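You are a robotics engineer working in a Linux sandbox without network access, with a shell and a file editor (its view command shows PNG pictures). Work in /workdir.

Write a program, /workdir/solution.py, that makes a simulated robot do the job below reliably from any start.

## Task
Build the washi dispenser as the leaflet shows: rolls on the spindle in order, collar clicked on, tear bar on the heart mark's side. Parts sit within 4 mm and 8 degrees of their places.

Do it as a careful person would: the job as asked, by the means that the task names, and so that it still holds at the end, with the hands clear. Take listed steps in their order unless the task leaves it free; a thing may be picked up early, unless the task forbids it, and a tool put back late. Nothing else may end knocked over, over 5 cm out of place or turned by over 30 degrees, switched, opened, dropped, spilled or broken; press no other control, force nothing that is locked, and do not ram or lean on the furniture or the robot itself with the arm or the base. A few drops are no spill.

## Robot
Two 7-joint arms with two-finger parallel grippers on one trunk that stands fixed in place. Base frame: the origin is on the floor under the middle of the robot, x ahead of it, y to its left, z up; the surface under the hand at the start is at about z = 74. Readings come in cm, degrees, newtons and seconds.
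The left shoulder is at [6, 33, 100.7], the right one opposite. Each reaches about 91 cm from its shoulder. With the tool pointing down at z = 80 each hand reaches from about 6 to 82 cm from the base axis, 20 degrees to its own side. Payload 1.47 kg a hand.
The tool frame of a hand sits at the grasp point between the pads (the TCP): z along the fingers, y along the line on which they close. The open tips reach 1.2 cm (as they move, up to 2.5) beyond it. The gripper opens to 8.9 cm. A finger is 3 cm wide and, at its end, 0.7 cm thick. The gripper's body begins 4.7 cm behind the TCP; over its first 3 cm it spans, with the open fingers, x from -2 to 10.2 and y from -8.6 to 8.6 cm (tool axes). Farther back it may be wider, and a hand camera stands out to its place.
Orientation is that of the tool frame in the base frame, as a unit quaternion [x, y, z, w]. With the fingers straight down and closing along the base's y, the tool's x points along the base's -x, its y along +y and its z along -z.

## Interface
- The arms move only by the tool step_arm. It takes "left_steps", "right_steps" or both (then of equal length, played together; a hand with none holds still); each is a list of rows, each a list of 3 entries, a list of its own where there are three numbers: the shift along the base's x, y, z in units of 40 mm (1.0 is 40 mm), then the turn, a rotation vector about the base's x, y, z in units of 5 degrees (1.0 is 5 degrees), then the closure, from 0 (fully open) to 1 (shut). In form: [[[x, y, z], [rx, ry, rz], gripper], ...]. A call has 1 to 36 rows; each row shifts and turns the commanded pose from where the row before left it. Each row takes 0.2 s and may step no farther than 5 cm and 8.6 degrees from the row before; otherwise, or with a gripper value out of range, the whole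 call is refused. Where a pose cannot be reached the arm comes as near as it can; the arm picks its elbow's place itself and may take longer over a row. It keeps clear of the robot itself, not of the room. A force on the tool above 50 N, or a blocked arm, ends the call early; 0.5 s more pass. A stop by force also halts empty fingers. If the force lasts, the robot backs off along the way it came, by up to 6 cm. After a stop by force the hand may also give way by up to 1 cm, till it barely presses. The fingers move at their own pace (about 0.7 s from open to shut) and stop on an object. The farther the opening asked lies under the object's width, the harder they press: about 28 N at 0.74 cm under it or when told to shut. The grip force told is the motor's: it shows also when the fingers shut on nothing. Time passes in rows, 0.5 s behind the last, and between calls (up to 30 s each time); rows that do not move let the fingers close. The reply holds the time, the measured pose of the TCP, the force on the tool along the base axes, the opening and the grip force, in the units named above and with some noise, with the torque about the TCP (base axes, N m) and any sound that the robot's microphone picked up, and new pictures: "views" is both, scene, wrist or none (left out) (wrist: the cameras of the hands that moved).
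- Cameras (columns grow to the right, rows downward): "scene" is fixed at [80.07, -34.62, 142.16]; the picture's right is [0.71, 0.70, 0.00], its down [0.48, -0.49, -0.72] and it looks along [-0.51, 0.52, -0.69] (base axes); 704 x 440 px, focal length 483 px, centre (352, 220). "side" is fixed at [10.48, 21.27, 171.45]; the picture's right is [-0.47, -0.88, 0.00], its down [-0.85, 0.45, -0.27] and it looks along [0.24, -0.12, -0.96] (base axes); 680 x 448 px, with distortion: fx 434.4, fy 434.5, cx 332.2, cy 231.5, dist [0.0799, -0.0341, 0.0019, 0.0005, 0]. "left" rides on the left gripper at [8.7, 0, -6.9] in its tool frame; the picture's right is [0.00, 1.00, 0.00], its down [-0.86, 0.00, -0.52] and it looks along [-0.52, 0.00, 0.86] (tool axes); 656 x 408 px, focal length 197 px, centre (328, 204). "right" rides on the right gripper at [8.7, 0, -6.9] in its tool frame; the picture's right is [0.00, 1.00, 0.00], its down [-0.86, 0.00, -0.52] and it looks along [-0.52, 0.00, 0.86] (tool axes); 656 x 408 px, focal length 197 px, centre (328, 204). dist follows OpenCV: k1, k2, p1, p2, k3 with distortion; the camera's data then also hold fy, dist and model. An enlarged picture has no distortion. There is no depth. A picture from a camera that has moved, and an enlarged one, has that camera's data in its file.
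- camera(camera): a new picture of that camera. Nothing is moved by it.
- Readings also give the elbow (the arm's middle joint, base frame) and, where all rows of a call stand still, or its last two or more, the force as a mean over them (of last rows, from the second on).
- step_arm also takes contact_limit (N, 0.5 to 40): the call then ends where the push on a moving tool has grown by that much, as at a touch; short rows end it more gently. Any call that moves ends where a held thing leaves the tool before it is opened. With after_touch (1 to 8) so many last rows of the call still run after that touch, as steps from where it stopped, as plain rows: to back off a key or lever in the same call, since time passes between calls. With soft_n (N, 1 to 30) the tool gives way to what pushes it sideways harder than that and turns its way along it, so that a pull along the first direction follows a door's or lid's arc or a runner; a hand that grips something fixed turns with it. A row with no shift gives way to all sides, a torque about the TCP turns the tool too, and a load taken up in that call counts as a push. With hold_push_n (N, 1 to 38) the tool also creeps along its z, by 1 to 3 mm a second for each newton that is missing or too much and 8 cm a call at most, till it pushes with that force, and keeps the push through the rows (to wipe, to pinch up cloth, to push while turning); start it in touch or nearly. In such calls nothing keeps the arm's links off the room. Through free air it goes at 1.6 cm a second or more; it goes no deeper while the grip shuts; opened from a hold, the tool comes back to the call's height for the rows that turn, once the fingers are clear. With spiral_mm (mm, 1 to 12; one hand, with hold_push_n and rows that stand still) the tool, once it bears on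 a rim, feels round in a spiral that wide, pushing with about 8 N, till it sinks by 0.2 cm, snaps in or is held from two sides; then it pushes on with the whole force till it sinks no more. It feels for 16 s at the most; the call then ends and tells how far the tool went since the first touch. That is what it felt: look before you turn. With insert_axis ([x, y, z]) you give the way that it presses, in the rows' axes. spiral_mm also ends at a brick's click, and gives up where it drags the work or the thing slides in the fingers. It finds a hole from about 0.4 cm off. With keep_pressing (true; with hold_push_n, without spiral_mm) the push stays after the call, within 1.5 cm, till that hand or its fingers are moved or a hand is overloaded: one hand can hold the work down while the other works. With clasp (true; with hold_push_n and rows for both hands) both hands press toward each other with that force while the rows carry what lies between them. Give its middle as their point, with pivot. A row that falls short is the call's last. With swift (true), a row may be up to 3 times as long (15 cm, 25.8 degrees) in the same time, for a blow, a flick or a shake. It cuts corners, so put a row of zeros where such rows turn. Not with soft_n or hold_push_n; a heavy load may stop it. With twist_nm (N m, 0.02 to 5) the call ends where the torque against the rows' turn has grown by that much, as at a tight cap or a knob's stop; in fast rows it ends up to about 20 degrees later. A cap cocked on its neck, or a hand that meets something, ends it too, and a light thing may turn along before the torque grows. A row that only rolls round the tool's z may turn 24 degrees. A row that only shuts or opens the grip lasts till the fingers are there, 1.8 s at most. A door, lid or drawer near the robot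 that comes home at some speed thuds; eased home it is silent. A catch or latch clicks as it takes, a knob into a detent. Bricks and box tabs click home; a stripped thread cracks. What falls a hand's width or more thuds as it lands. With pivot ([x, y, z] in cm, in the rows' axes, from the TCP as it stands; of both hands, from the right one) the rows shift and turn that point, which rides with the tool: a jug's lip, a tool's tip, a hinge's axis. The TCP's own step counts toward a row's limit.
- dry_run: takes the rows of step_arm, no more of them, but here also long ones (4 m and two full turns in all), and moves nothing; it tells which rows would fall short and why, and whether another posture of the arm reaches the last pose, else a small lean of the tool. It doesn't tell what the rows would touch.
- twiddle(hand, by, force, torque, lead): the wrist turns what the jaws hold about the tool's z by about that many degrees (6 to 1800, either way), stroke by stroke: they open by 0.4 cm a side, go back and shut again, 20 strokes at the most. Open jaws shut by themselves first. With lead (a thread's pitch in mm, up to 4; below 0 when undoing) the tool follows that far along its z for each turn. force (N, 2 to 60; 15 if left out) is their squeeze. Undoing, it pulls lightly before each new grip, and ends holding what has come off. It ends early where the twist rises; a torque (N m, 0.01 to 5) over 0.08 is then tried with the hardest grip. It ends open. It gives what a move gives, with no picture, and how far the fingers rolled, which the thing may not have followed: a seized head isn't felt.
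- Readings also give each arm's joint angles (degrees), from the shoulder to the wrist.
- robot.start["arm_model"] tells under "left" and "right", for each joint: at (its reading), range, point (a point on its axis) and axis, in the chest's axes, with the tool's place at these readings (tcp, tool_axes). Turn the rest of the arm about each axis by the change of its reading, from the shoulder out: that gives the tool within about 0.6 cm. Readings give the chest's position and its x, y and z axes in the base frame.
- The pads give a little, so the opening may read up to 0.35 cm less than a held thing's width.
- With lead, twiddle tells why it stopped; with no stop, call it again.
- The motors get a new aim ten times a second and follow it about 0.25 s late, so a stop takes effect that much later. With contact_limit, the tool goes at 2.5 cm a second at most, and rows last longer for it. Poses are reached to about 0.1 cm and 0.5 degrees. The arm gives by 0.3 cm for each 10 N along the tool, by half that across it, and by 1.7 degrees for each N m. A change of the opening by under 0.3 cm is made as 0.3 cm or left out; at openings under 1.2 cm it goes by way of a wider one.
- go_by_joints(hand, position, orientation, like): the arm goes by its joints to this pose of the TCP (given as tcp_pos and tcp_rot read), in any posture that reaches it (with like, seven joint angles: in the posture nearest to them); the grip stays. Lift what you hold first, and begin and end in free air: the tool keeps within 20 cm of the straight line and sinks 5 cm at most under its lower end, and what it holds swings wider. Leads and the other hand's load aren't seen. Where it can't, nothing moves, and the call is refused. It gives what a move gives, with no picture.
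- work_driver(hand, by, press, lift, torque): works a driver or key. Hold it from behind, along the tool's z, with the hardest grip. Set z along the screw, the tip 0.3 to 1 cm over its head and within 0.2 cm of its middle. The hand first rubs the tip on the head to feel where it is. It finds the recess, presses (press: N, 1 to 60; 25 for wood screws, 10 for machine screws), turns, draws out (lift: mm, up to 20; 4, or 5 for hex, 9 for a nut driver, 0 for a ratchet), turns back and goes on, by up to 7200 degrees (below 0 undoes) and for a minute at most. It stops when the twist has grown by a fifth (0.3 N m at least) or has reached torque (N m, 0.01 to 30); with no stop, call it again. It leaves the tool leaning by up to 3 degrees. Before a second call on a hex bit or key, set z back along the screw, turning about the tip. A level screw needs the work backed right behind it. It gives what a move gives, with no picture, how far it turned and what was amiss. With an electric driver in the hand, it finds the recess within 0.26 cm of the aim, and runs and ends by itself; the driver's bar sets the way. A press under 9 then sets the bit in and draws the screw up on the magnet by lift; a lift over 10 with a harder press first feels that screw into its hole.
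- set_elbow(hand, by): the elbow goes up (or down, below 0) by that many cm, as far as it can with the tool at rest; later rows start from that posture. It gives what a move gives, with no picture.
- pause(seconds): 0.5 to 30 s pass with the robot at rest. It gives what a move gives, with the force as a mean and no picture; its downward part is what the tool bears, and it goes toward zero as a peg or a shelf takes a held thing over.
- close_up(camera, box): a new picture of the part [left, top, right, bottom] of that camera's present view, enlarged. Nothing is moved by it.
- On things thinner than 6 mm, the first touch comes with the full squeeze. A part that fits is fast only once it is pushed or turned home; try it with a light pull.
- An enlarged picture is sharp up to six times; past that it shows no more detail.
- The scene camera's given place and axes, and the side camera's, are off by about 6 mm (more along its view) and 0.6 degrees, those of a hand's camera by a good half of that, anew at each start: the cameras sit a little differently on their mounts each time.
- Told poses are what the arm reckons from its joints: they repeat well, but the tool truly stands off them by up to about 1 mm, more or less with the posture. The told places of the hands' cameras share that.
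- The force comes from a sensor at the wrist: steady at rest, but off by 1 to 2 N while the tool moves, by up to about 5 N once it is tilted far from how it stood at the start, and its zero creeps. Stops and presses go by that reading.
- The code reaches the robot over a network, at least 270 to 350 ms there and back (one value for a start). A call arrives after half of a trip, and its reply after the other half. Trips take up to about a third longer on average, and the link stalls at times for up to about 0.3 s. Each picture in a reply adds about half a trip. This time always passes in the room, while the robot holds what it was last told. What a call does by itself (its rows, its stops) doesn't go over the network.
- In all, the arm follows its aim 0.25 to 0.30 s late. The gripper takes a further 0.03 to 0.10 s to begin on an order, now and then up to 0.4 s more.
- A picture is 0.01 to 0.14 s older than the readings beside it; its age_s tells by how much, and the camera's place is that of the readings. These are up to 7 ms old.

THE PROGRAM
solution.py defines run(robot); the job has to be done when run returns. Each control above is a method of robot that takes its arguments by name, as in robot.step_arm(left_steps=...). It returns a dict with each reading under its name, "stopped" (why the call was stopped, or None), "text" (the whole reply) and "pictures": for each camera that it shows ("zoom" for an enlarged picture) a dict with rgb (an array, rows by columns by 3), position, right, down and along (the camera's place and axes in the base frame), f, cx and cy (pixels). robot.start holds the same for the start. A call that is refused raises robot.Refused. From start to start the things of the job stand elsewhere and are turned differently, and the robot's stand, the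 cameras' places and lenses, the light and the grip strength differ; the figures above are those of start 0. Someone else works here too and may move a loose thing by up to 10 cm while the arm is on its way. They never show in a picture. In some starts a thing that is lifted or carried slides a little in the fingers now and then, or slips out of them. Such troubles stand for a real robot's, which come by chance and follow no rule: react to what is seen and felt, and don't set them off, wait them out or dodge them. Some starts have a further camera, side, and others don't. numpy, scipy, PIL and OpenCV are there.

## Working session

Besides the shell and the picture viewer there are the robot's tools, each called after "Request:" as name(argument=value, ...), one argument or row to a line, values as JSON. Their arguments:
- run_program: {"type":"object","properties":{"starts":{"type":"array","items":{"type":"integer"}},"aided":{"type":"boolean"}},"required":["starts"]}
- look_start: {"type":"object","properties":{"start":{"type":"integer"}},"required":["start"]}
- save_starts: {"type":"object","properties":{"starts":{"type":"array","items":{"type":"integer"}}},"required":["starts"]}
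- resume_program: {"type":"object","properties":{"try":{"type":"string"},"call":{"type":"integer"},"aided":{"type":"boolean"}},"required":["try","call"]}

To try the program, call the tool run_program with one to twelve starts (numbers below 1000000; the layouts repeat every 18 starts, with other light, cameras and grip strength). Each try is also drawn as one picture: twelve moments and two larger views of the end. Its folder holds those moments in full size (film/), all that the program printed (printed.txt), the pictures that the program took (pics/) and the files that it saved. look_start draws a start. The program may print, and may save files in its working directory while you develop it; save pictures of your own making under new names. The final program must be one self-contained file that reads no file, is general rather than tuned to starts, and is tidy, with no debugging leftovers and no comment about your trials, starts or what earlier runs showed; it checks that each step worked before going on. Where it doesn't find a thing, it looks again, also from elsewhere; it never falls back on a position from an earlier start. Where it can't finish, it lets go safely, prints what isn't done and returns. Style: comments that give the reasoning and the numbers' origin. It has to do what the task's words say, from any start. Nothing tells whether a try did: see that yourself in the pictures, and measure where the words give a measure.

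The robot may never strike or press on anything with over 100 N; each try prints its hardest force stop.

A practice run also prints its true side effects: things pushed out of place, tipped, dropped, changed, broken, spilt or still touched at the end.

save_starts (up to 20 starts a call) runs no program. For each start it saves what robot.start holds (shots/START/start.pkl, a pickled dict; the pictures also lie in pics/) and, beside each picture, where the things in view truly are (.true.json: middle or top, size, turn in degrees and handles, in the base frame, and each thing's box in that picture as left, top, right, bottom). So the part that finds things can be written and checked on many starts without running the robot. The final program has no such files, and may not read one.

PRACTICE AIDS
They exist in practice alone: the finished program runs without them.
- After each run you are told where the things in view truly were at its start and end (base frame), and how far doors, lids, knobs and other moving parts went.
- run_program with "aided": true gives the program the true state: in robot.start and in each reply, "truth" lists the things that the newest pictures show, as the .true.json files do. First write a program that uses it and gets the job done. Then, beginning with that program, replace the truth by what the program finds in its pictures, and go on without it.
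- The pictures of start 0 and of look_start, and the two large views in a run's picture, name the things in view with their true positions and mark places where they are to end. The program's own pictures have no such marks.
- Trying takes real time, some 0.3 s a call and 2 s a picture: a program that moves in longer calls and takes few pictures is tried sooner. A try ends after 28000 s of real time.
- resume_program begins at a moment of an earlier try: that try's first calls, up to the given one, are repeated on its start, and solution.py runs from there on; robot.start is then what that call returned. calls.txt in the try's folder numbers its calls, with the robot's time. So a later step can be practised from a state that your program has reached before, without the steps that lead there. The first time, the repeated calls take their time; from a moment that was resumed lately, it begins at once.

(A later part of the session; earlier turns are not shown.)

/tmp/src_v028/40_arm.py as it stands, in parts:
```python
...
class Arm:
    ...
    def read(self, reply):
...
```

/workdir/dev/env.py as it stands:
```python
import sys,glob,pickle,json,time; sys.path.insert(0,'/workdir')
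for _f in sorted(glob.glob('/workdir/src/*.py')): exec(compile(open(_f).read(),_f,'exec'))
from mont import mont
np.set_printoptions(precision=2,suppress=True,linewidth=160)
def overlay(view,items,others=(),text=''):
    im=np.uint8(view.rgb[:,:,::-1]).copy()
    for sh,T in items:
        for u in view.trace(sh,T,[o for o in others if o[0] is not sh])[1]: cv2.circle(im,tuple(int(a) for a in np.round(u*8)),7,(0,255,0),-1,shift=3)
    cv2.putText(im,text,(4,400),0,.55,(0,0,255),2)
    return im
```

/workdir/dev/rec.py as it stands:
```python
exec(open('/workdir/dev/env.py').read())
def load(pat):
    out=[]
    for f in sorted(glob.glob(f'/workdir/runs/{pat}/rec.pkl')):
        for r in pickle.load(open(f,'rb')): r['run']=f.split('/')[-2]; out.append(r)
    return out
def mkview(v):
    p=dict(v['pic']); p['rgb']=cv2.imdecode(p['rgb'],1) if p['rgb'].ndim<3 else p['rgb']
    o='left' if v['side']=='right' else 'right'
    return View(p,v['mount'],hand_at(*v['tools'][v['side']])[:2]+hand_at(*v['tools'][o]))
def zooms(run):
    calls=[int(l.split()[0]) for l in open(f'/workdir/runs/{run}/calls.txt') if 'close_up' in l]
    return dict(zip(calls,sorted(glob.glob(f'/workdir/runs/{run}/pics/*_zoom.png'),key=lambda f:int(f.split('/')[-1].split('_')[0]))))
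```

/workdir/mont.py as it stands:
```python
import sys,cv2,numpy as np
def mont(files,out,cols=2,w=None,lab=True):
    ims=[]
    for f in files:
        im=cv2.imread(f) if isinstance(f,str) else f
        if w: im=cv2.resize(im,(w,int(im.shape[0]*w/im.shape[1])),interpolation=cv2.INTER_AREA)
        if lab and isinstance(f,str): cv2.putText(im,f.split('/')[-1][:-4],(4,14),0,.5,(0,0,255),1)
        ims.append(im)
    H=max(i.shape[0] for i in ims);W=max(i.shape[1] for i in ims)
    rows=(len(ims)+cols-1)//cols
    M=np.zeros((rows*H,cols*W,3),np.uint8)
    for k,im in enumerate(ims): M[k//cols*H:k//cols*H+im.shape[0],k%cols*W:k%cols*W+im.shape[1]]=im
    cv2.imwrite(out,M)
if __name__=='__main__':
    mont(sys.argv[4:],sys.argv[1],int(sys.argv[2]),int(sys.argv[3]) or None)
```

View /workdir/runs/031_start1039/film.png

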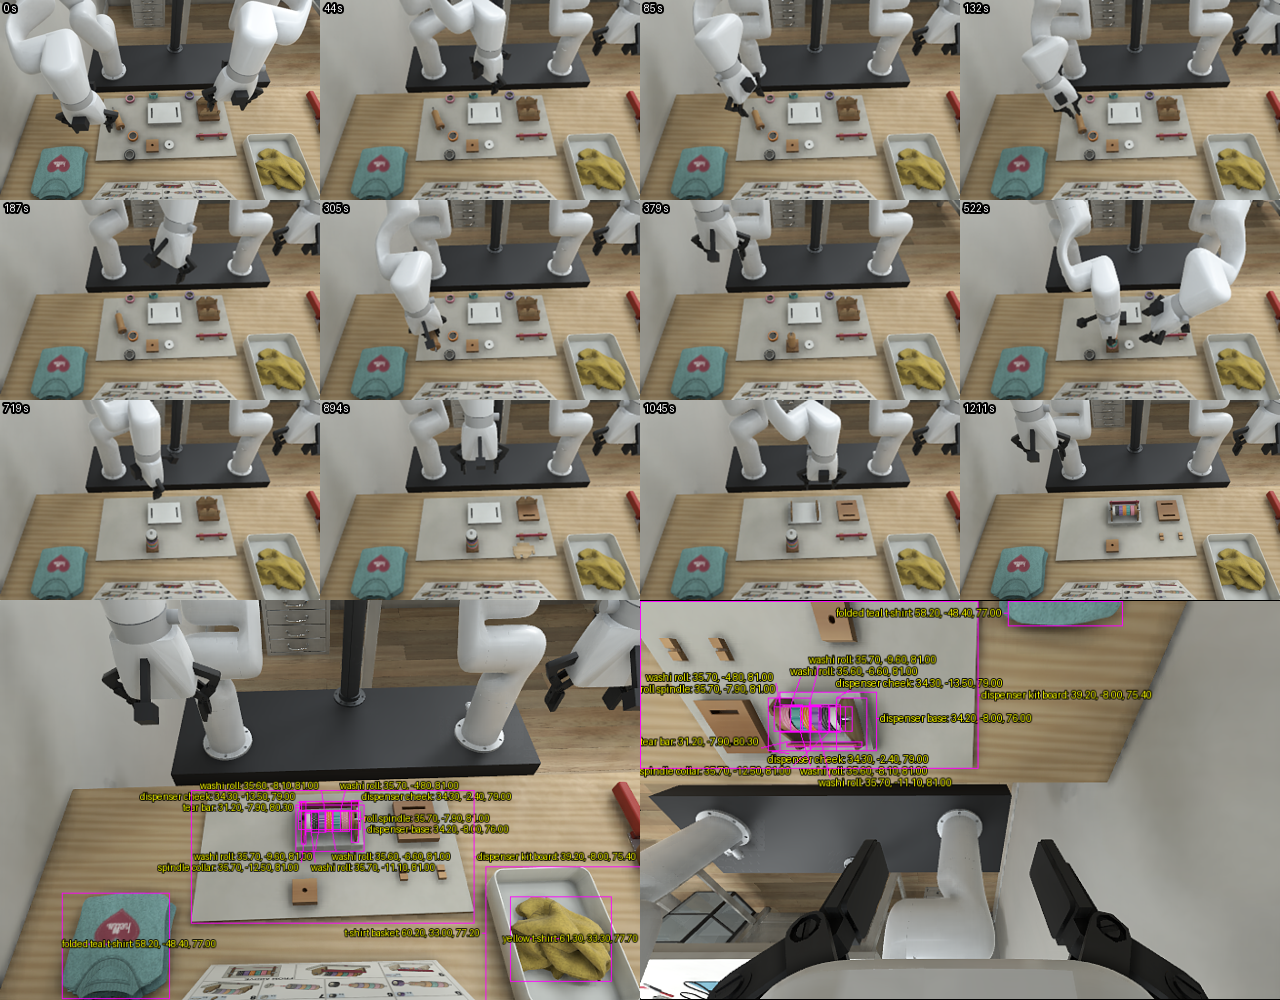

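Request:
run_program(
  starts=[418,419,420,421,422,423,424,425,426,427,428,429],
)

```text
start 418: the program ran to its end; ended at 1108 s after 530 calls; force stops 0; side effects: none; picture: runs/032_start418/film.png
truly, at the start (base frame, cm): dispenser cheek middle [30.2, 21.4, 78.7], turned -90.0 degrees; dispenser cheek middle [36.2, 21.4, 78.7], turned -90.0 degrees; tear bar middle [45.7, 21.0, 76.5], turned -90.0 degrees; roll spindle middle [41.2, 5.4, 76.7], turned 6.0 degrees; washi roll middle [27.9, -25.9, 75.8], turned 40.0 degrees; washi roll middle [36.0, -19.7, 75.8], turned 47.0 degrees; washi roll middle [52.3, -9.3, 75.8], turned 104.0 degrees; washi roll middle [32.7, -9.3, 75.8], turned 76.0 degrees; washi roll middle [23.7, -7.4, 75.7], turned -8.0 degrees; spindle collar middle [44.5, 5.5, 75.6], turned 20.0 degrees; dispenser kit board middle [39.2, 2.0, 75.4], turned -90.0 degrees; dispenser base middle [34.2, 2.0, 76.0], turned -90.0 degrees; folded teal t-shirt middle [58.2, -38.4, 77.0], turned -89.0 degrees; folded teal t-shirt middle [58.8, -37.8, 75.0], turned -91.0 degrees; dispenser leaflet middle [71.1, 7.2, 87.3], turned -100.0 degrees; yellow t-shirt middle [61.3, 43.3, 77.7], its own corners (two of the hem, then the upper outer ends) [[62.8, 38.5, 74.5], [56.8, 40.2, 74.6], [52.6, 43.1, 74.5], [62.6, 46.8, 74.6]], the middle of its top edge [56.8, 41.5, 79.1], 18% lying open
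truly, at the end (base frame, cm): dispenser cheek middle [34.3, 7.5, 79.0], turned 0.0 degrees; dispenser cheek middle [34.3, -3.6, 79.0], turned 0.0 degrees; tear bar middle [31.2, 1.9, 80.3], turned -90.0 degrees; roll spindle middle [35.6, 1.9, 81.0], turned 0.0 degrees; washi roll middle [35.6, 5.1, 81.0], turned 0.0 degrees; washi roll middle [35.7, 3.3, 81.0], turned 180.0 degrees; washi roll middle [35.7, 1.8, 81.0], turned -180.0 degrees; washi roll middle [35.6, 0.3, 81.0], turned 180.0 degrees; washi roll middle [35.6, -1.2, 81.0], turned 0.0 degrees; spindle collar middle [35.7, -2.6, 81.0], turned 0.0 degrees; folded teal t-shirt middle [58.2, -38.4, 77.0], turned -89.0 degrees; folded teal t-shirt middle [58.8, -37.8, 75.0], turned -91.0 degrees; yellow t-shirt middle [61.3, 43.3, 77.7], its own corners (two of the hem, then the upper outer ends) [[62.8, 38.5, 74.5], [56.8, 40.2, 74.6], [52.6, 43.1, 74.5], [62.6, 46.8, 74.6]], the middle of its top edge [56.8, 41.5, 79.1], 18% lying open
the orange roll isn't seen in its place
the purple roll isn't seen in its place
The dispenser is built.

start 419: the program ran to its end; ended at 771 s after 375 calls; force stops 0; side effects: none; picture: runs/032_start419/film.png
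truly, at the start (base frame, cm): dispenser cheek middle [30.2, 21.4, 78.7], turned -90.0 degrees; dispenser cheek middle [36.2, 21.4, 78.7], turned -90.0 degrees; tear bar middle [45.7, 21.0, 76.5], turned -90.0 degrees; roll spindle middle [41.1, 16.6, 76.7], turned 176.0 degrees; washi roll middle [52.4, -18.2, 75.8], turned -170.0 degrees; washi roll middle [31.9, -22.7, 75.8], turned -17.0 degrees; washi roll middle [45.6, 2.4, 75.8], turned 179.0 degrees; washi roll middle [55.0, -11.2, 75.5], turned -24.0 degrees; washi roll middle [39.5, -10.1, 75.8], turned 78.0 degrees; spindle collar middle [26.2, -10.2, 75.6], turned -23.0 degrees; dispenser kit board middle [39.2, 2.0, 75.4], turned -90.0 degrees; dispenser base middle [34.2, 2.0, 76.0], turned -90.0 degrees; yellow t-shirt middle [61.3, 43.3, 77.7], its own corners (two of the hem, then the upper outer ends) [[62.8, 38.5, 74.5], [56.8, 40.2, 74.6], [52.6, 43.1, 74.5], [62.6, 46.8, 74.6]], the middle of its top edge [56.8, 41.5, 79.1], 18% lying open; t-shirt basket middle [60.2, 43.0, 77.2], turned 0.0 degrees; dispenser leaflet middle [72.9, 2.7, 87.3], turned -93.0 degrees
truly, at the end (base frame, cm): dispenser cheek middle [34.3, 7.6, 79.0], turned 0.0 degrees; dispenser cheek middle [34.3, -3.6, 79.0], turned 0.0 degrees; tear bar middle [31.2, 1.9, 80.3], turned -90.0 degrees; roll spindle middle [35.6, 2.1, 81.0], turned 180.0 degrees; washi roll middle [35.6, 5.2, 81.0], turned 180.0 degrees; washi roll middle [35.6, 3.7, 81.0], turned 0.0 degrees; washi roll middle [35.6, 1.9, 81.0], turned 180.0 degrees; washi roll middle [35.5, 0.4, 81.0], turned 0.0 degrees; washi roll middle [35.5, -1.1, 81.0], turned 180.0 degrees; spindle collar middle [35.5, -2.4, 81.0], turned 0.0 degrees; folded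 teal t-shirt middle [58.2, -38.4, 77.0], turned -89.0 degrees; folded teal t-shirt middle [58.8, -37.8, 75.0], turned -91.0 degrees; yellow t-shirt middle [61.3, 43.3, 77.7], its own corners (two of the hem, then the upper outer ends) [[62.8, 38.5, 74.5], [56.8, 40.2, 74.6], [52.6, 43.1, 74.5], [62.6, 46.8, 74.6]], the middle of its top edge [56.8, 41.5, 79.1], 18% lying open
The dispenser is built.

start 420: the program ran to its end; ended at 742 s after 367 calls; force stops 0; side effects: none; picture: runs/032_start420/film.png
truly, at the start (base frame, cm): dispenser cheek middle [35.2, 16.4, 78.7], turned -90.0 degrees; dispenser cheek middle [41.2, 16.4, 78.7], turned -90.0 degrees; tear bar middle [50.7, 16.0, 76.5], turned -90.0 degrees; roll spindle middle [57.1, -3.9, 76.5], turned -96.0 degrees; washi roll middle [31.2, -24.7, 75.8], turned 103.0 degrees; washi roll middle [52.9, -26.4, 75.8], turned -43.0 degrees; washi roll middle [28.4, -2.9, 75.5], turned 41.0 degrees; washi roll middle [55.5, -16.9, 75.8], turned 7.0 degrees; washi roll middle [48.3, -14.7, 75.8], turned -40.0 degrees; spindle collar middle [30.1, 7.1, 75.6], turned 143.0 degrees; folded teal t-shirt middle [63.2, -43.4, 77.0], turned -89.0 degrees; folded teal t-shirt middle [63.8, -42.9, 75.0], turned -91.0 degrees; dispenser base middle [39.2, -3.0, 76.0], turned -90.0 degrees; dispenser kit board middle [44.2, -3.0, 75.4], turned -90.0 degrees; dispenser leaflet middle [77.3, -1.6, 87.3], turned -98.0 degrees
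truly, at the end (base frame, cm): dispenser cheek middle [39.3, 2.5, 79.0], turned 0.0 degrees; dispenser cheek middle [39.3, -8.6, 79.0], turned 0.0 degrees; tear bar middle [36.2, -3.0, 80.3], turned -90.0 degrees; roll spindle middle [40.6, -2.9, 81.0], turned 0.0 degrees; washi roll middle [40.6, 0.2, 81.0], turned 180.0 degrees; washi roll middle [40.6, -1.4, 81.0], turned -1.0 degrees; washi roll middle [40.6, -3.0, 81.0], turned 179.0 degrees; washi roll middle [40.6, -4.5, 81.0], turned -1.0 degrees; washi roll middle [40.6, -6.1, 81.0], turned 0.0 degrees; spindle collar middle [40.6, -7.4, 81.0], turned 0.0 degrees
The dispenser is built.

start 421: the program ran to its end; ended at 786 s after 371 calls; force stops 0; side effects: none; picture: runs/032_start421/film.png
truly, at the start (base frame, cm): dispenser cheek middle [30.2, 16.4, 78.7], turned -90.0 degrees; dispenser cheek middle [36.2, 16.4, 78.7], turned -90.0 degrees; tear bar middle [45.7, 16.0, 76.5], turned -90.0 degrees; roll spindle middle [44.1, -3.5, 76.7], turned -41.0 degrees; washi roll middle [28.0, -28.3, 75.8], turned -4.0 degrees; washi roll middle [52.8, -15.0, 75.8], turned -93.0 degrees; washi roll middle [38.4, -27.1, 75.8], turned -134.0 degrees; washi roll middle [25.3, 0.7, 75.8], turned -80.0 degrees; washi roll middle [45.2, -17.0, 75.8], turned 130.0 degrees; spindle collar middle [23.9, -17.6, 75.5], turned -77.0 degrees; dispenser kit board middle [39.2, -3.0, 75.4], turned -90.0 degrees; dispenser base middle [34.2, -3.0, 76.0], turned -90.0 degrees; dispenser leaflet middle [73.4, -3.9, 87.3], turned -86.0 degrees; folded teal t-shirt middle [58.2, -43.4, 77.0], turned -89.0 degrees; yellow t-shirt middle [61.3, 38.3, 77.7], its own corners (two of the hem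, then the upper outer ends) [[62.8, 33.5, 74.5], [56.8, 35.2, 74.6], [52.6, 38.1, 74.5], [62.6, 41.8, 74.6]], the middle of its top edge [56.8, 36.5, 79.1], 18% lying open; folded teal t-shirt middle [58.8, -42.8, 75.0], turned -91.0 degrees
truly, at the end (base frame, cm): dispenser cheek middle [34.3, 2.6, 79.0], turned 0.0 degrees; dispenser cheek middle [34.3, -8.6, 79.0], turned 0.0 degrees; tear bar middle [31.2, -3.1, 80.3], turned -90.0 degrees; roll spindle middle [35.6, -2.8, 81.0], turned -180.0 degrees; washi roll middle [35.6, 0.3, 81.0], turned 0.0 degrees; washi roll middle [35.7, -1.4, 81.0], turned 179.0 degrees; washi roll middle [35.6, -2.9, 81.0], turned 179.0 degrees; washi roll middle [35.6, -4.4, 81.0], turned -180.0 degrees; washi roll middle [35.7, -6.0, 81.0], turned 0.0 degrees; spindle collar middle [35.6, -7.3, 81.0], turned -180.0 degrees; folded teal t-shirt middle [58.2, -43.4, 77.0], turned -89.0 degrees; yellow t-shirt middle [61.3, 38.3, 77.7], its own corners (two of the hem, then the upper outer ends) [[62.8, 33.5, 74.5], [56.8, 35.2, 74.6], [52.6, 38.1, 74.5], [62.6, 41.8, 74.6]], the middle of its top edge [56.8, 36.5, 79.1], 18% lying open; t-shirt basket middle [60.2, 38.0, 77.2], turned 0.0 degrees; folded teal t-shirt middle [58.8, -42.8, 75.0], turned -91.0 degrees
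The dispenser is built.

start 422: the program ran to its end; ended at 371 s after 221 calls; force stops 0; side effects: none; picture: runs/032_start422/film.png
truly, at the start (base frame, cm): dispenser cheek middle [30.2, 26.4, 78.7], turned -90.0 degrees; dispenser cheek middle [36.2, 26.4, 78.7], turned -90.0 degrees; tear bar middle [45.7, 26.0, 76.5], turned -90.0 degrees; roll spindle middle [58.8, 26.8, 75.6], turned 8.0 degrees; washi roll middle [37.0, -14.6, 75.8], turned 60.0 degrees; washi roll middle [52.4, -14.5, 75.8], turned 177.0 degrees; washi roll middle [27.0, -18.7, 75.8], turned 120.0 degrees; washi roll middle [30.7, -4.6, 75.8], turned 152.0 degrees; washi roll middle [48.4, 6.7, 75.8], turned 15.0 degrees; spindle collar middle [48.8, -4.9, 75.6], turned 110.0 degrees; dispenser base middle [34.2, 7.0, 76.0], turned -90.0 degrees; dispenser kit board middle [39.2, 7.0, 75.4], turned -90.0 degrees; yellow t-shirt middle [61.4, 48.3, 77.7], its own corners (two of the hem, then the upper outer ends) [[62.8, 43.4, 74.5], [56.8, 45.2, 74.6], [52.7, 48.1, 74.5], [62.7, 51.8, 74.6]], the middle of its top edge [56.8, 46.5, 79.1], 18% lying open; t-shirt basket middle [60.2, 48.0, 77.2], turned 0.0 degrees
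truly, at the end (base frame, cm): dispenser cheek middle [30.2, 26.4, 78.7], turned -90.0 degrees; dispenser cheek middle [36.2, 26.4, 78.7], turned -90.0 degrees; tear bar middle [45.7, 26.0, 76.5], turned -90.0 degrees; roll spindle middle [58.8, 26.8, 75.6], turned 8.0 degrees; washi roll middle [37.0, -14.6, 75.8], turned 60.0 degrees; washi roll middle [52.4, -14.5, 75.8], turned 177.0 degrees; washi roll middle [27.0, -18.7, 75.8], turned 120.0 degrees; washi roll middle [30.7, -4.6, 75.8], turned 152.0 degrees; washi roll middle [48.4, 6.7, 75.8], turned 15.0 degrees; spindle collar middle [48.8, -4.9, 75.6], turned 110.0 degrees; folded teal t-shirt middle [58.2, -33.4, 77.0], turned -89.0 degrees; dispenser base middle [34.2, 7.0, 76.0], turned -90.0 degrees; dispenser kit board middle [39.2, 7.0, 75.4], turned -90.0 degrees; folded teal t-shirt middle [58.8, -32.9, 75.0], turned -91.0 degrees
the spindle is no longer where it was
the spindle is no longer where it was
the spindle is no longer where it was
the spindle is no longer where it was
the spindle is no longer where it was
the spindle is no longer where it was
the spindle is no longer where it was
the spindle is no longer where it was
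Not done: stand the spindle up; thread the pink roll; thread the teal roll; thread the orange roll; thread the purple roll; thread the black roll; click the collar on; find the heart mark; set the first cheek in; set the second cheek in; lay the spindle in the notches; set the tear bar in; check the dispenser

start 423: the program ran to its end; ended at 831 s after 394 calls; force stops 0; side effects: none; picture: runs/032_start423/film.png
truly, at the start (base frame, cm): dispenser cheek middle [40.2, 26.4, 78.7], turned -90.0 degrees; dispenser cheek middle [46.2, 26.4, 78.7], turned -90.0 degrees; tear bar middle [55.7, 26.0, 76.5], turned -90.0 degrees; roll spindle middle [55.9, 15.4, 76.7], turned -105.0 degrees; washi roll middle [37.2, -19.2, 75.8], turned -38.0 degrees; washi roll middle [63.9, -5.2, 75.8], turned -71.0 degrees; washi roll middle [34.4, 9.0, 75.8], turned 129.0 degrees; washi roll middle [34.3, -8.9, 75.8], turned -175.0 degrees; washi roll middle [56.6, 7.3, 75.8], turned 176.0 degrees; spindle collar middle [53.2, -8.9, 75.6], turned -112.0 degrees; dispenser base middle [44.2, 7.0, 76.0], turned -90.0 degrees; dispenser kit board middle [49.2, 7.0, 75.4], turned -90.0 degrees; folded teal t-shirt middle [68.2, -33.4, 77.0], turned -89.0 degrees
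truly, at the end (base frame, cm): dispenser cheek middle [44.3, 12.5, 79.0], turned 0.0 degrees; dispenser cheek middle [44.3, 1.4, 79.0], turned 0.0 degrees; tear bar middle [41.3, 7.0, 80.3], turned -90.0 degrees; roll spindle middle [45.7, 7.0, 81.0], turned -180.0 degrees; washi roll middle [45.7, 10.1, 81.0], turned 0.0 degrees; washi roll middle [45.7, 8.3, 81.0], turned 0.0 degrees; washi roll middle [45.7, 6.8, 81.0], turned 0.0 degrees; washi roll middle [45.7, 5.3, 81.0], turned 180.0 degrees; washi roll middle [45.7, 3.8, 81.0], turned 180.0 degrees; spindle collar middle [45.7, 2.5, 81.0], turned 0.0 degrees; dispenser base middle [44.2, 7.0, 76.0], turned -90.0 degrees
the right hand was stopped 0.7 cm short
The dispenser is built.

start 424: the program ran to its end; ended at 746 s after 386 calls; force stops 0; side effects: none; picture: runs/032_start424/film.png
truly, at the start (base frame, cm): dispenser cheek middle [30.2, 16.4, 78.7], turned -90.0 degrees; dispenser cheek middle [36.2, 16.4, 78.7], turned -90.0 degrees; tear bar middle [45.7, 16.0, 76.5], turned -90.0 degrees; roll spindle middle [45.8, -18.4, 76.7], turned 173.0 degrees; washi roll middle [39.0, -17.6, 75.8], turned 38.0 degrees; washi roll middle [52.9, -21.5, 75.8], turned 12.0 degrees; washi roll middle [34.4, -26.0, 75.8], turned 73.0 degrees; washi roll middle [25.6, -13.3, 75.8], turned 0.0 degrees; washi roll middle [24.9, -6.2, 75.8], turned 107.0 degrees; spindle collar middle [46.1, 2.5, 75.6], turned -149.0 degrees; dispenser kit board middle [39.2, -3.0, 75.4], turned -90.0 degrees; dispenser base middle [34.2, -3.0, 76.0], turned -90.0 degrees; yellow t-shirt middle [61.3, 38.3, 77.7], its own corners (two of the hem, then the upper outer ends) [[62.8, 33.5,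 74.5], [56.8, 35.2, 74.6], [52.6, 38.1, 74.5], [62.6, 41.8, 74.6]], the middle of its top edge [56.8, 36.5, 79.1], 18% lying open; t-shirt basket middle [60.2, 38.0, 77.2], turned 0.0 degrees; dispenser leaflet middle [72.5, -4.9, 87.3], turned -102.0 degrees; folded teal t-shirt middle [58.2, -43.4, 77.0], turned -89.0 degrees
truly, at the end (base frame, cm): dispenser cheek middle [34.3, 2.6, 79.0], turned 0.0 degrees; dispenser cheek middle [34.4, -8.6, 79.0], turned 0.0 degrees; tear bar middle [31.3, -3.0, 80.3], turned -90.0 degrees; roll spindle middle [35.7, -2.8, 81.0], turned -180.0 degrees; washi roll middle [35.7, 0.3, 81.0], turned 0.0 degrees; washi roll middle [35.7, -1.4, 81.0], turned 0.0 degrees; washi roll middle [35.7, -2.9, 81.0], turned 0.0 degrees; washi roll middle [35.7, -4.5, 81.0], turned 180.0 degrees; washi roll middle [35.7, -6.0, 81.0], turned -180.0 degrees; spindle collar middle [35.7, -7.4, 81.0], turned -180.0 degrees; folded teal t-shirt middle [58.2, -43.4, 77.0], turned -89.0 degrees; yellow t-shirt middle [61.3, 38.3, 77.7], its own corners (two of the hem, then the upper outer ends) [[62.8, 33.5, 74.5], [56.8, 35.2, 74.6], [52.6, 38.1, 74.5], [62.6, 41.8, 74.6]], the middle of its top edge [56.8, 36.5, 79.1], 18% lying open; t-shirt basket middle [60.2, 38.0, 77.2], turned 0.0 degrees; folded teal t-shirt middle [58.8, -42.8, 75.0], turned -91.0 degrees
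The dispenser is built.

start 425: the program ran to its end; ended at 779 s after 390 calls; force stops 0; side effects: none; picture: runs/032_start425/film.png
truly, at the start (base frame, cm): dispenser cheek middle [30.2, 31.4, 78.7], turned -90.0 degrees; dispenser cheek middle [36.2, 31.4, 78.7], turned -90.0 degrees; tear bar middle [45.7, 31.0, 76.5], turned -90.0 degrees; roll spindle middle [45.3, 20.2, 76.7], turned 87.0 degrees; washi roll middle [34.3, -12.3, 75.8], turned -14.0 degrees; washi roll middle [54.6, -8.1, 75.7], turned -46.0 degrees; washi roll middle [42.0, -15.4, 75.8], turned 46.0 degrees; washi roll middle [24.9, -5.6, 75.8], turned 175.0 degrees; washi roll middle [39.6, 0.4, 75.8], turned 124.0 degrees; spindle collar middle [25.8, 10.4, 75.6], turned 3.0 degrees; dispenser leaflet middle [71.1, 12.1, 87.3], turned -83.0 degrees; folded teal t-shirt middle [58.2, -28.4, 77.0], turned -89.0 degrees; dispenser base middle [34.2, 12.0, 76.0], turned -90.0 degrees; folded teal t-shirt middle [58.8, -27.9, 75.0], turned -91.0 degrees; dispenser kit board middle [39.2, 12.0, 75.4], turned -90.0 degrees
truly, at the end (base frame, cm): dispenser cheek middle [34.3, 17.5, 79.0], turned 0.0 degrees; dispenser cheek middle [34.3, 6.4, 79.0], turned 0.0 degrees; tear bar middle [31.2, 12.0, 80.3], turned -90.0 degrees; roll spindle middle [35.6, 12.0, 81.0], turned 180.0 degrees; washi roll middle [35.7, 15.2, 81.0], turned 0.0 degrees; washi roll middle [35.6, 13.4, 81.0], turned -1.0 degrees; washi roll middle [35.6, 11.9, 81.0], turned 180.0 degrees; washi roll middle [35.6, 10.4, 81.0], turned 180.0 degrees; washi roll middle [35.6, 8.9, 81.0], turned 180.0 degrees; spindle collar middle [35.6, 7.5, 81.0], turned 0.0 degrees; dispenser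 base middle [34.2, 12.0, 76.0], turned -90.0 degrees; dispenser kit board middle [39.2, 12.0, 75.4], turned -90.0 degrees; folded teal t-shirt middle [58.2, -28.4, 77.0], turned -89.0 degrees; folded teal t-shirt middle [58.8, -27.9, 75.0], turned -91.0 degrees
The dispenser is built.

start 426: the program ran to its end; ended at 796 s after 396 calls; force stops 0; side effects: none; picture: runs/032_start426/film.png
truly, at the start (base frame, cm): dispenser cheek middle [30.2, 31.4, 78.7], turned -90.0 degrees; dispenser cheek middle [36.2, 31.4, 78.7], turned -90.0 degrees; tear bar middle [45.7, 31.0, 76.5], turned -90.0 degrees; roll spindle middle [52.0, 26.6, 76.7], turned -166.0 degrees; washi roll middle [29.2, -11.5, 75.8], turned -90.0 degrees; washi roll middle [42.8, -12.4, 75.8], turned 77.0 degrees; washi roll middle [26.9, -3.4, 75.8], turned -40.0 degrees; washi roll middle [24.4, 13.1, 75.8], turned 0.0 degrees; washi roll middle [48.7, -0.6, 75.8], turned -128.0 degrees; spindle collar middle [49.6, 17.2, 75.6], turned 74.0 degrees; dispenser base middle [34.2, 12.0, 76.0], turned -90.0 degrees; dispenser kit board middle [39.2, 12.0, 75.4], turned -90.0 degrees; dispenser leaflet middle [68.9, 18.2, 87.3], turned -84.0 degrees; folded teal t-shirt middle [58.2, -28.4, 77.0], turned -89.0 degrees; folded teal t-shirt middle [58.8, -27.8, 75.0], turned -91.0 degrees
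truly, at the end (base frame, cm): dispenser cheek middle [34.3, 17.6, 79.0], turned 0.0 degrees; dispenser cheek middle [34.3, 6.4, 79.0], turned 0.0 degrees; tear bar middle [31.3, 11.9, 80.3], turned -90.0 degrees; roll spindle middle [35.7, 12.0, 81.0], turned -180.0 degrees; washi roll middle [35.7, 15.2, 81.0], turned 0.0 degrees; washi roll middle [35.7, 13.6, 81.0], turned 180.0 degrees; washi roll middle [35.7, 11.9, 81.0], turned 0.0 degrees; washi roll middle [35.7, 10.4, 81.0], turned 0.0 degrees; washi roll middle [35.7, 8.9, 81.0], turned 180.0 degrees; spindle collar middle [35.7, 7.5, 81.0], turned 0.0 degrees; dispenser base middle [34.2, 12.0, 76.0], turned -90.0 degrees; dispenser kit board middle [39.2, 12.0, 75.4], turned -90.0 degrees; folded teal t-shirt middle [58.2, -28.4, 77.0], turned -89.0 degrees; folded teal t-shirt middle [58.8, -27.8, 75.0], turned -91.0 degrees
The dispenser is built.

start 427: the program ran to its end; ended at 732 s after 370 calls; force stops 0; side effects: none; picture: runs/032_start427/film.png
truly, at the start (base frame, cm): dispenser cheek middle [30.2, 11.4, 78.7], turned -90.0 degrees; dispenser cheek middle [36.2, 11.4, 78.7], turned -90.0 degrees; tear bar middle [45.7, 11.0, 76.5], turned -90.0 degrees; roll spindle middle [36.3, -28.6, 76.7], turned -68.0 degrees; washi roll middle [25.4, -23.5, 75.8], turned 119.0 degrees; washi roll middle [23.8, -12.6, 75.7], turned -127.0 degrees; washi roll middle [44.6, -21.5, 75.8], turned -38.0 degrees; washi roll middle [24.5, 4.3, 75.8], turned 51.0 degrees; washi roll middle [52.7, -22.5, 75.8], turned -101.0 degrees; spindle collar middle [48.9, -6.7, 75.6], turned -33.0 degrees; folded teal t-shirt middle [58.2, -48.4, 77.0], turned -89.0 degrees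; dispenser base middle [34.2, -8.0, 76.0], turned -90.0 degrees; folded teal t-shirt middle [58.8, -47.8, 75.0], turned -91.0 degrees; dispenser kit board middle [39.2, -8.0, 75.4], turned -90.0 degrees; dispenser leaflet middle [72.4, -10.3, 87.3], turned -91.0 degrees; yellow t-shirt middle [61.3, 33.3, 77.7], its own corners (two of the hem, then the upper outer ends) [[62.8, 28.5, 74.5], [56.8, 30.2, 74.6], [52.6, 33.1, 74.5], [62.6, 36.8, 74.6]], the middle of its top edge [56.8, 31.5, 79.1], 18% lying open
truly, at the end (base frame, cm): dispenser cheek middle [34.3, -2.5, 79.0], turned 0.0 degrees; dispenser cheek middle [34.3, -13.6, 79.0], turned 0.0 degrees; tear bar middle [31.3, -8.0, 80.3], turned -90.0 degrees; roll spindle middle [35.6, -8.1, 81.0], turned 0.0 degrees; washi roll middle [35.6, -4.9, 81.0], turned -180.0 degrees; washi roll middle [35.6, -6.7, 81.0], turned -180.0 degrees; washi roll middle [35.6, -8.2, 81.0], turned 0.0 degrees; washi roll middle [35.6, -9.7, 81.0], turned 0.0 degrees; washi roll middle [35.6, -11.2, 81.0], turned -180.0 degrees; spindle collar middle [35.6, -12.6, 81.0], turned 0.0 degrees; dispenser base middle [34.2, -8.0, 76.0], turned -90.0 degrees; yellow t-shirt middle [61.3, 33.3, 77.7], its own corners (two of the hem, then the upper outer ends) [[62.8, 28.5, 74.5], [56.8, 30.2, 74.6], [52.6, 33.1, 74.5], [62.6, 36.8, 74.6]], the middle of its top edge [56.8, 31.5, 79.1], 18% lying open; t-shirt basket middle [60.2, 33.0, 77.2], turned 0.0 degrees; dispenser kit board middle [39.2, -8.0, 75.4], turned -90.0 degrees; folded teal t-shirt middle [58.2, -48.4, 77.0], turned -89.0 degrees
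The dispenser is built.

start 428: the program ran to its end; ended at 753 s after 386 calls; force stops 0; side effects: none; picture: runs/032_start428/film.png
truly, at the start (base frame, cm): dispenser cheek middle [30.2, 31.4, 78.7], turned -90.0 degrees; dispenser cheek middle [36.2, 31.4, 78.7], turned -90.0 degrees; tear bar middle [45.7, 31.0, 76.5], turned -90.0 degrees; roll spindle middle [42.6, -11.8, 76.7], turned 47.0 degrees; washi roll middle [30.9, -0.7, 75.8], turned -97.0 degrees; washi roll middle [52.9, -6.1, 75.8], turned 172.0 degrees; washi roll middle [53.6, 0.3, 75.8], turned 85.0 degrees; washi roll middle [23.2, -3.4, 75.5], turned 81.0 degrees; washi roll middle [52.5, 21.6, 75.8], turned -151.0 degrees; spindle collar middle [42.6, -1.8, 75.6], turned 16.0 degrees; yellow t-shirt middle [61.3, 53.3, 77.7], its own corners (two of the hem, then the upper outer ends) [[62.8, 48.5, 74.5], [56.8, 50.2, 74.6], [52.6, 53.1, 74.5], [62.6, 56.8, 74.6]], the middle of its top edge [56.8, 51.5, 79.1], 18% lying open; t-shirt basket middle [60.2, 53.0, 77.2], turned 0.0 degrees; dispenser base middle [34.2, 12.0, 76.0], turned -90.0 degrees; dispenser kit board middle [39.2, 12.0, 75.4], turned -90.0 degrees; dispenser leaflet middle [71.6, 14.2, 87.3], turned -93.0 degrees; folded teal t-shirt middle [58.2, -28.4, 77.0], turned -89.0 degrees
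truly, at the end (base frame, cm): dispenser cheek middle [34.3, 17.6, 79.0], turned 0.0 degrees; dispenser cheek middle [34.3, 6.4, 79.0], turned 0.0 degrees; tear bar middle [31.2, 12.1, 80.3], turned -90.0 degrees; roll spindle middle [35.6, 12.1, 81.0], turned 179.0 degrees; washi roll middle [35.6, 15.2, 81.0], turned -1.0 degrees; washi roll middle [35.6, 13.4, 81.0], turned 179.0 degrees; washi roll middle [35.6, 11.9, 81.0], turned 180.0 degrees; washi roll middle [35.6, 10.4, 81.0], turned 179.0 degrees; washi roll middle [35.6, 8.9, 81.0], turned 179.0 degrees; spindle collar middle [35.6, 7.5, 81.0], turned -1.0 degrees; dispenser base middle [34.2, 12.0, 76.0], turned -90.0 degrees; dispenser kit board middle [39.2, 12.0, 75.4], turned -90.0 degrees; folded teal t-shirt middle [58.2, -28.4, 77.0], turned -89.0 degrees; folded teal t-shirt middle [58.8, -27.8, 75.0], turned -91.0 degrees
The dispenser is built.

start 429: the program ran to its end; ended at 747 s after 373 calls; force stops 0; side effects: none; picture: runs/032_start429/film.png
truly, at the start (base frame, cm): dispenser cheek middle [45.2, 16.4, 78.7], turned -90.0 degrees; dispenser cheek middle [51.2, 16.4, 78.7], turned -90.0 degrees; tear bar middle [60.7, 16.0, 76.5], turned -90.0 degrees; roll spindle middle [58.9, 4.7, 76.7], turned 55.0 degrees; washi roll middle [42.0, -24.6, 75.8], turned 89.0 degrees; washi roll middle [55.7, -20.1, 75.8], turned 62.0 degrees; washi roll middle [65.8, -24.1, 75.8], turned 142.0 degrees; washi roll middle [44.3, -14.2, 75.8], turned 113.0 degrees; washi roll middle [59.9, -12.3, 75.8], turned 91.0 degrees; spindle collar middle [69.9, -15.3, 75.3], turned 117.0 degrees; folded teal t-shirt middle [73.2, -43.4, 77.0], turned -89.0 degrees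; folded teal t-shirt middle [73.8, -42.9, 75.0], turned -91.0 degrees; dispenser base middle [49.2, -3.0, 76.0], turned -90.0 degrees; dispenser kit board middle [54.2, -3.0, 75.4], turned -90.0 degrees
truly, at the end (base frame, cm): dispenser cheek middle [49.3, 2.5, 79.0], turned 0.0 degrees; dispenser cheek middle [49.3, -8.6, 79.0], turned 0.0 degrees; tear bar middle [46.2, -3.1, 80.3], turned -90.0 degrees; roll spindle middle [50.6, -3.0, 81.0], turned 0.0 degrees; washi roll middle [50.5, 0.1, 81.0], turned 0.0 degrees; washi roll middle [50.6, -1.6, 81.0], turned 1.0 degrees; washi roll middle [50.6, -3.2, 81.0], turned 1.0 degrees; washi roll middle [50.6, -4.7, 81.0], turned -179.0 degrees; washi roll middle [50.6, -6.2, 81.0], turned 0.0 degrees; spindle collar middle [50.6, -7.6, 81.0], turned -180.0 degrees
The dispenser is built.
```

```bash
cd /workdir; grep -i "spindle\|TROUBLE\|PLAN" runs/032_start422/log.txt | cut -c1-200 | head -50; ls runs/032_start422/*.jpg | head -80 | tr '\n' ' '; cat dev/tail.py | sed -n 1,200p | grep -n "examine" 
```

```text
[54s #40] proposals spindle [(0.16, [58, 26, 76]), (0.13, [38, 23, 84]), (0.1, [34, 23, 83]), (0.1, [47, 2, 83]), (0.09, [47, 6, 83]), (0.08, [47, -3, 82])]
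[54s #41] examine spindle 0.54 265 [58.59 26.7  75.92] [-0.12  0.99 -0.07] d [0.64 2.31]
[54s #41] RECOG spindle [58.66 26.81 75.74] [-0.12  0.99 -0.07] [-0.99 -0.12  0.  ]
[106s #57] examine spindle 0.42 238 [58.73 26.71 75.55] [-0.13  0.99 -0.03] d [0.23 2.26]
[111s #59] examine spindle 0.56 247 [58.73 26.77 75.65] [-0.15  0.99 -0.02] d [0.11 3.01]
[111s #59] RECOG spindle [58.64 26.82 75.8 ] [-0.15  0.99 -0.02] [-0.99 -0.15  0.  ]
[111s #59] VERIFY spindle [58.66 26.81 75.74] [0.07 3.01]
[111s #59] STEP spindle
[111s #59] PLAN spindle left [  -7.   20.    2.  117.   29.   46. -108.] w 3.0 G [ 1.74 -0.    2.3 ] [-0.94  0.   -0.34] open 4.8 9.9s
[122s #62] examine spindle 0.39 250 [58.74 26.83 75.63] [-0.14  0.99 -0.06] d [0.2  2.02]
[122s #62] TROUBLE the spindle is no longer where it was
[132s #77] examine spindle 0.53 265 [58.59 26.66 75.89] [-0.12  0.99 -0.07] d [0.19 3.21]
[132s #77] RECOG spindle [58.65 26.75 75.74] [-0.12  0.99 -0.07] [0.92 0.14 0.38]
[146s #79] examine spindle 0.39 237 [58.78 26.68 75.55] [-0.13  0.99 -0.03] d [0.24 2.27]
[150s #81] examine spindle 0.56 247 [58.73 26.78 75.67] [-0.15  0.99 -0.02] d [0.11 3.08]
[150s #81] RECOG spindle [58.66 26.82 75.79] [-0.15  0.99 -0.02] [0.92 0.14 0.38]
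[150s #81] VERIFY spindle [58.65 26.75 75.74] [0.08 3.08]
[150s #81] PLAN spindle left [  -8.   26.    2.  106.   25.   57. -102.] w 3.0 G [ 1.74 -0.    2.3 ] [-0.94  0.   -0.34] open 4.8 3.4s
[162s #84] examine spindle 0.37 250 [58.76 26.8  75.59] [-0.13  0.99 -0.04] d [0.22 1.32]
[162s #84] TROUBLE the spindle is no longer where it was
[172s #99] examine spindle 0.5 257 [58.61 26.68 75.91] [-0.12  0.99 -0.07] d [0.19 3.13]
[172s #99] RECOG spindle [58.68 26.79 75.74] [-0.12  0.99 -0.07] [ 0.98  0.11 -0.14]
[172s #99] PLAN spindle left [  -9.   27.    2.  105.   27.   59. -106.] w 3.0 G [ 1.74 -0.    2.3 ] [-0.94  0.   -0.34] open 4.8 2.9s
[189s #102] examine spindle 0.38 250 [58.75 26.75 75.54] [-0.13  0.99 -0.04] d [0.21 1.97]
[189s #102] TROUBLE the spindle is no longer where it was
[199s #117] examine spindle 0.51 265 [58.62 26.64 75.91] [-0.12  0.99 -0.07] d [0.24 0.08]
[199s #117] RECOG spindle [58.69 26.75 75.74] [-0.12  0.99 -0.07] [ 0.98  0.11 -0.14]
[199s #126] PLAN spindle left [  -9.   27.    2.  105.   27.   59. -106.] w 3.0 G [ 1.74 -0.    2.3 ] [-0.94  0.   -0.34] open 4.8 3.3s
[227s #129] examine spindle 0.38 250 [58.73 26.77 75.53] [-0.13  0.99 -0.04] d [0.21 2.05]
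[227s #129] TROUBLE the spindle is no longer where it was
[238s #144] examine spindle 0.52 265 [58.61 26.66 75.91] [-0.12  0.99 -0.07] d [0.21 0.04]
[238s #144] RECOG spindle [58.68 26.77 75.73] [-0.12  0.99 -0.07] [ 0.98  0.11 -0.14]
[238s #153] PLAN spindle left [  -9.   27.    2.  105.   27.   59. -106.] w 3.0 G [ 1.74 -0.    2.3 ] [-0.94  0.   -0.34] open 4.8 3.6s
[266s #156] examine spindle 0.37 250 [58.74 26.79 75.54] [-0.13  0.99 -0.04] d [0.2  1.99]
[266s #156] TROUBLE the spindle is no longer where it was
[276s #171] examine spindle 0.51 265 [58.58 26.68 75.89] [-0.12  0.99 -0.07] d [0.2  0.08]
[276s #171] RECOG spindle [58.65 26.78 75.73] [-0.12  0.99 -0.07] [ 0.98  0.11 -0.14]
[276s #171] PLAN spindle left [  -9.   27.    2.  105.   27.   59. -106.] w 3.0 G [ 1.74 -0.    2.3 ] [-0.94  0.   -0.34] open 4.8 3.4s
[292s #173] examine spindle 0.37 250 [58.75 26.8  75.51] [-0.13  0.99 -0.04] d [0.24 1.99]
[292s #173] TROUBLE the spindle is no longer where it was
[302s #188] examine spindle 0.52 265 [58.58 26.65 75.91] [-0.12  0.99 -0.07] d [0.24 0.11]
[302s #188] RECOG spindle [58.65 26.76 75.73] [-0.12  0.99 -0.07] [ 0.98  0.11 -0.14]
[302s #188] PLAN spindle left [  -9.   27.    2.  105.   27.   59. -106.] w 3.0 G [ 1.74 -0.    2.3 ] [-0.94  0.   -0.34] open 4.8 5.9s
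[320s #190] examine spindle 0.36 250 [58.75 26.8  75.55] [-0.13  0.99 -0.04] d [0.21 2.05]
[320s #190] TROUBLE the spindle is no longer where it was
[331s #205] examine spindle 0.53 265 [58.6  26.68 75.91] [-0.12  0.99 -0.07] d [0.2  0.03]
[331s #205] RECOG spindle [58.68 26.79 75.74] [-0.12  0.99 -0.07] [ 0.98  0.11 -0.14]
[331s #214] PLAN spindle left [  -9.   27.    2.  105.   27.   59. -106.] w 3.0 G [ 1.74 -0.    2.3 ] [-0.94  0.   -0.34] open 4.8 3.7s
[360s #217] examine spindle 0.38 250 [58.76 26.79 75.54] [-0.13  0.99 -0.04] d [0.21 1.94]
[360s #217] TROUBLE the spindle is no longer where it was
runs/032_start422/o027_first.jpg runs/032_start422/o028_second.jpg runs/032_start422/o029_tear.jpg runs/032_start422/o034_pink.jpg runs/032_start422/o035_pink.jpg runs/032_start422/o036_pink.jpg runs/032_start422/o037_pink.jpg runs/032_start422/o038_teal.jpg runs/032_start422/o039_teal.jpg runs/032_start422/o040_collar.jpg runs/032_start422/o041_spindle.jpg runs/032_start422/o043_black.jpg runs/032_start422/o046_purple.jpg runs/032_start422/o048_orange.jpg runs/032_start422/o050_pink.jpg runs/032_start422/o052_teal.jpg runs/032_start422/o054_collar.jpg runs/032_start422/o057_spindle.jpg runs/032_start422/o059_spindle.jpg runs/032_start422/o062_spindle.jpg runs/032_start422/o068_first.jpg runs/032_start422/o069_second.jpg runs/032_start422/o070_tear.jpg runs/032_start422/o071_pink.jpg runs/032_start422/o072_teal.jpg runs/032_start422/o073_orange.jpg runs/032_start422/o074_purple.jpg runs/032_start422/o075_black.jpg runs/032_start422/o076_collar.jpg runs/032_start422/o077_spindle.jpg runs/032_start422/o079_spindle.jpg runs/032_start422/o081_spindle.jpg runs/032_start422/o084_spindle.jpg runs/032_start422/o090_first.jpg runs/032_start422/o091_second.jpg runs/032_start422/o092_tear.jpg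 runs/032_start422/o093_pink.jpg runs/032_start422/o094_teal.jpg runs/032_start422/o095_orange.jpg runs/032_start422/o096_purple.jpg runs/032_start422/o097_black.jpg runs/032_start422/o098_collar.jpg runs/032_start422/o099_spindle.jpg runs/032_start422/o102_spindle.jpg runs/032_start422/o108_first.jpg runs/032_start422/o109_second.jpg runs/032_start422/o110_tear.jpg runs/032_start422/o111_pink.jpg runs/032_start422/o112_teal.jpg runs/032_start422/o113_orange.jpg runs/032_start422/o114_purple.jpg runs/032_start422/o115_black.jpg runs/032_start422/o116_collar.jpg runs/032_start422/o117_spindle.jpg runs/032_start422/o122_orange.jpg runs/032_start422/o123_orange.jpg runs/032_start422/o124_orange.jpg runs/032_start422/o125_orange.jpg runs/032_start422/o126_orange.jpg runs/032_start422/o129_spindle.jpg runs/032_start422/o135_first.jpg runs/032_start422/o136_second.jpg runs/032_start422/o137_tear.jpg runs/032_start422/o138_pink.jpg runs/032_start422/o139_teal.jpg runs/032_start422/o140_orange.jpg runs/032_start422/o141_purple.jpg runs/032_start422/o142_black.jpg runs/032_start422/o143_collar.jpg runs/032_start422/o144_spindle.jpg runs/032_start422/o149_orange.jpg runs/032_start422/o150_orange.jpg runs/032_start422/o151_orange.jpg runs/032_start422/o152_orange.jpg runs/032_start422/o153_orange.jpg runs/032_start422/o156_spindle.jpg runs/032_start422/o162_first.jpg runs/032_start422/o163_second.jpg runs/032_start422/o164_tear.jpg runs/032_start422/o165_pink.jpg 44:@wrap(Survey,'examine')
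47:    log('examine',part.name,round(f.score,2),f.count,f.pose[:3,3],f.pose[:3,2],'d',np.array(apart(f.pose,guess)))
49:    _REC.append(dict(what='examine',name=part.name,n=v.n,view=v.rec,pose=f.pose,guess=guess,score=f.score))
```

```bash
cd /workdir; python3 mont.py v/s2.jpg 2 656 runs/032_start422/o041_spindle.jpg runs/032_start422/o057_spindle.jpg runs/032_start422/o059_spindle.jpg runs/032_start422/o062_spindle.jpg; python3 - <<'E'
exec(open('/workdir/dev/rec.py').read())
z=zooms('032_start422'); print([ (k,v) for k,v in z.items() if k in (41,57,59,62,63)])
E
```

```text
[(41, '/workdir/runs/032_start422/pics/051_zoom.png'), (57, '/workdir/runs/032_start422/pics/072_zoom.png'), (59, '/workdir/runs/032_start422/pics/075_zoom.png'), (62, '/workdir/runs/032_start422/pics/079_zoom.png')]
```

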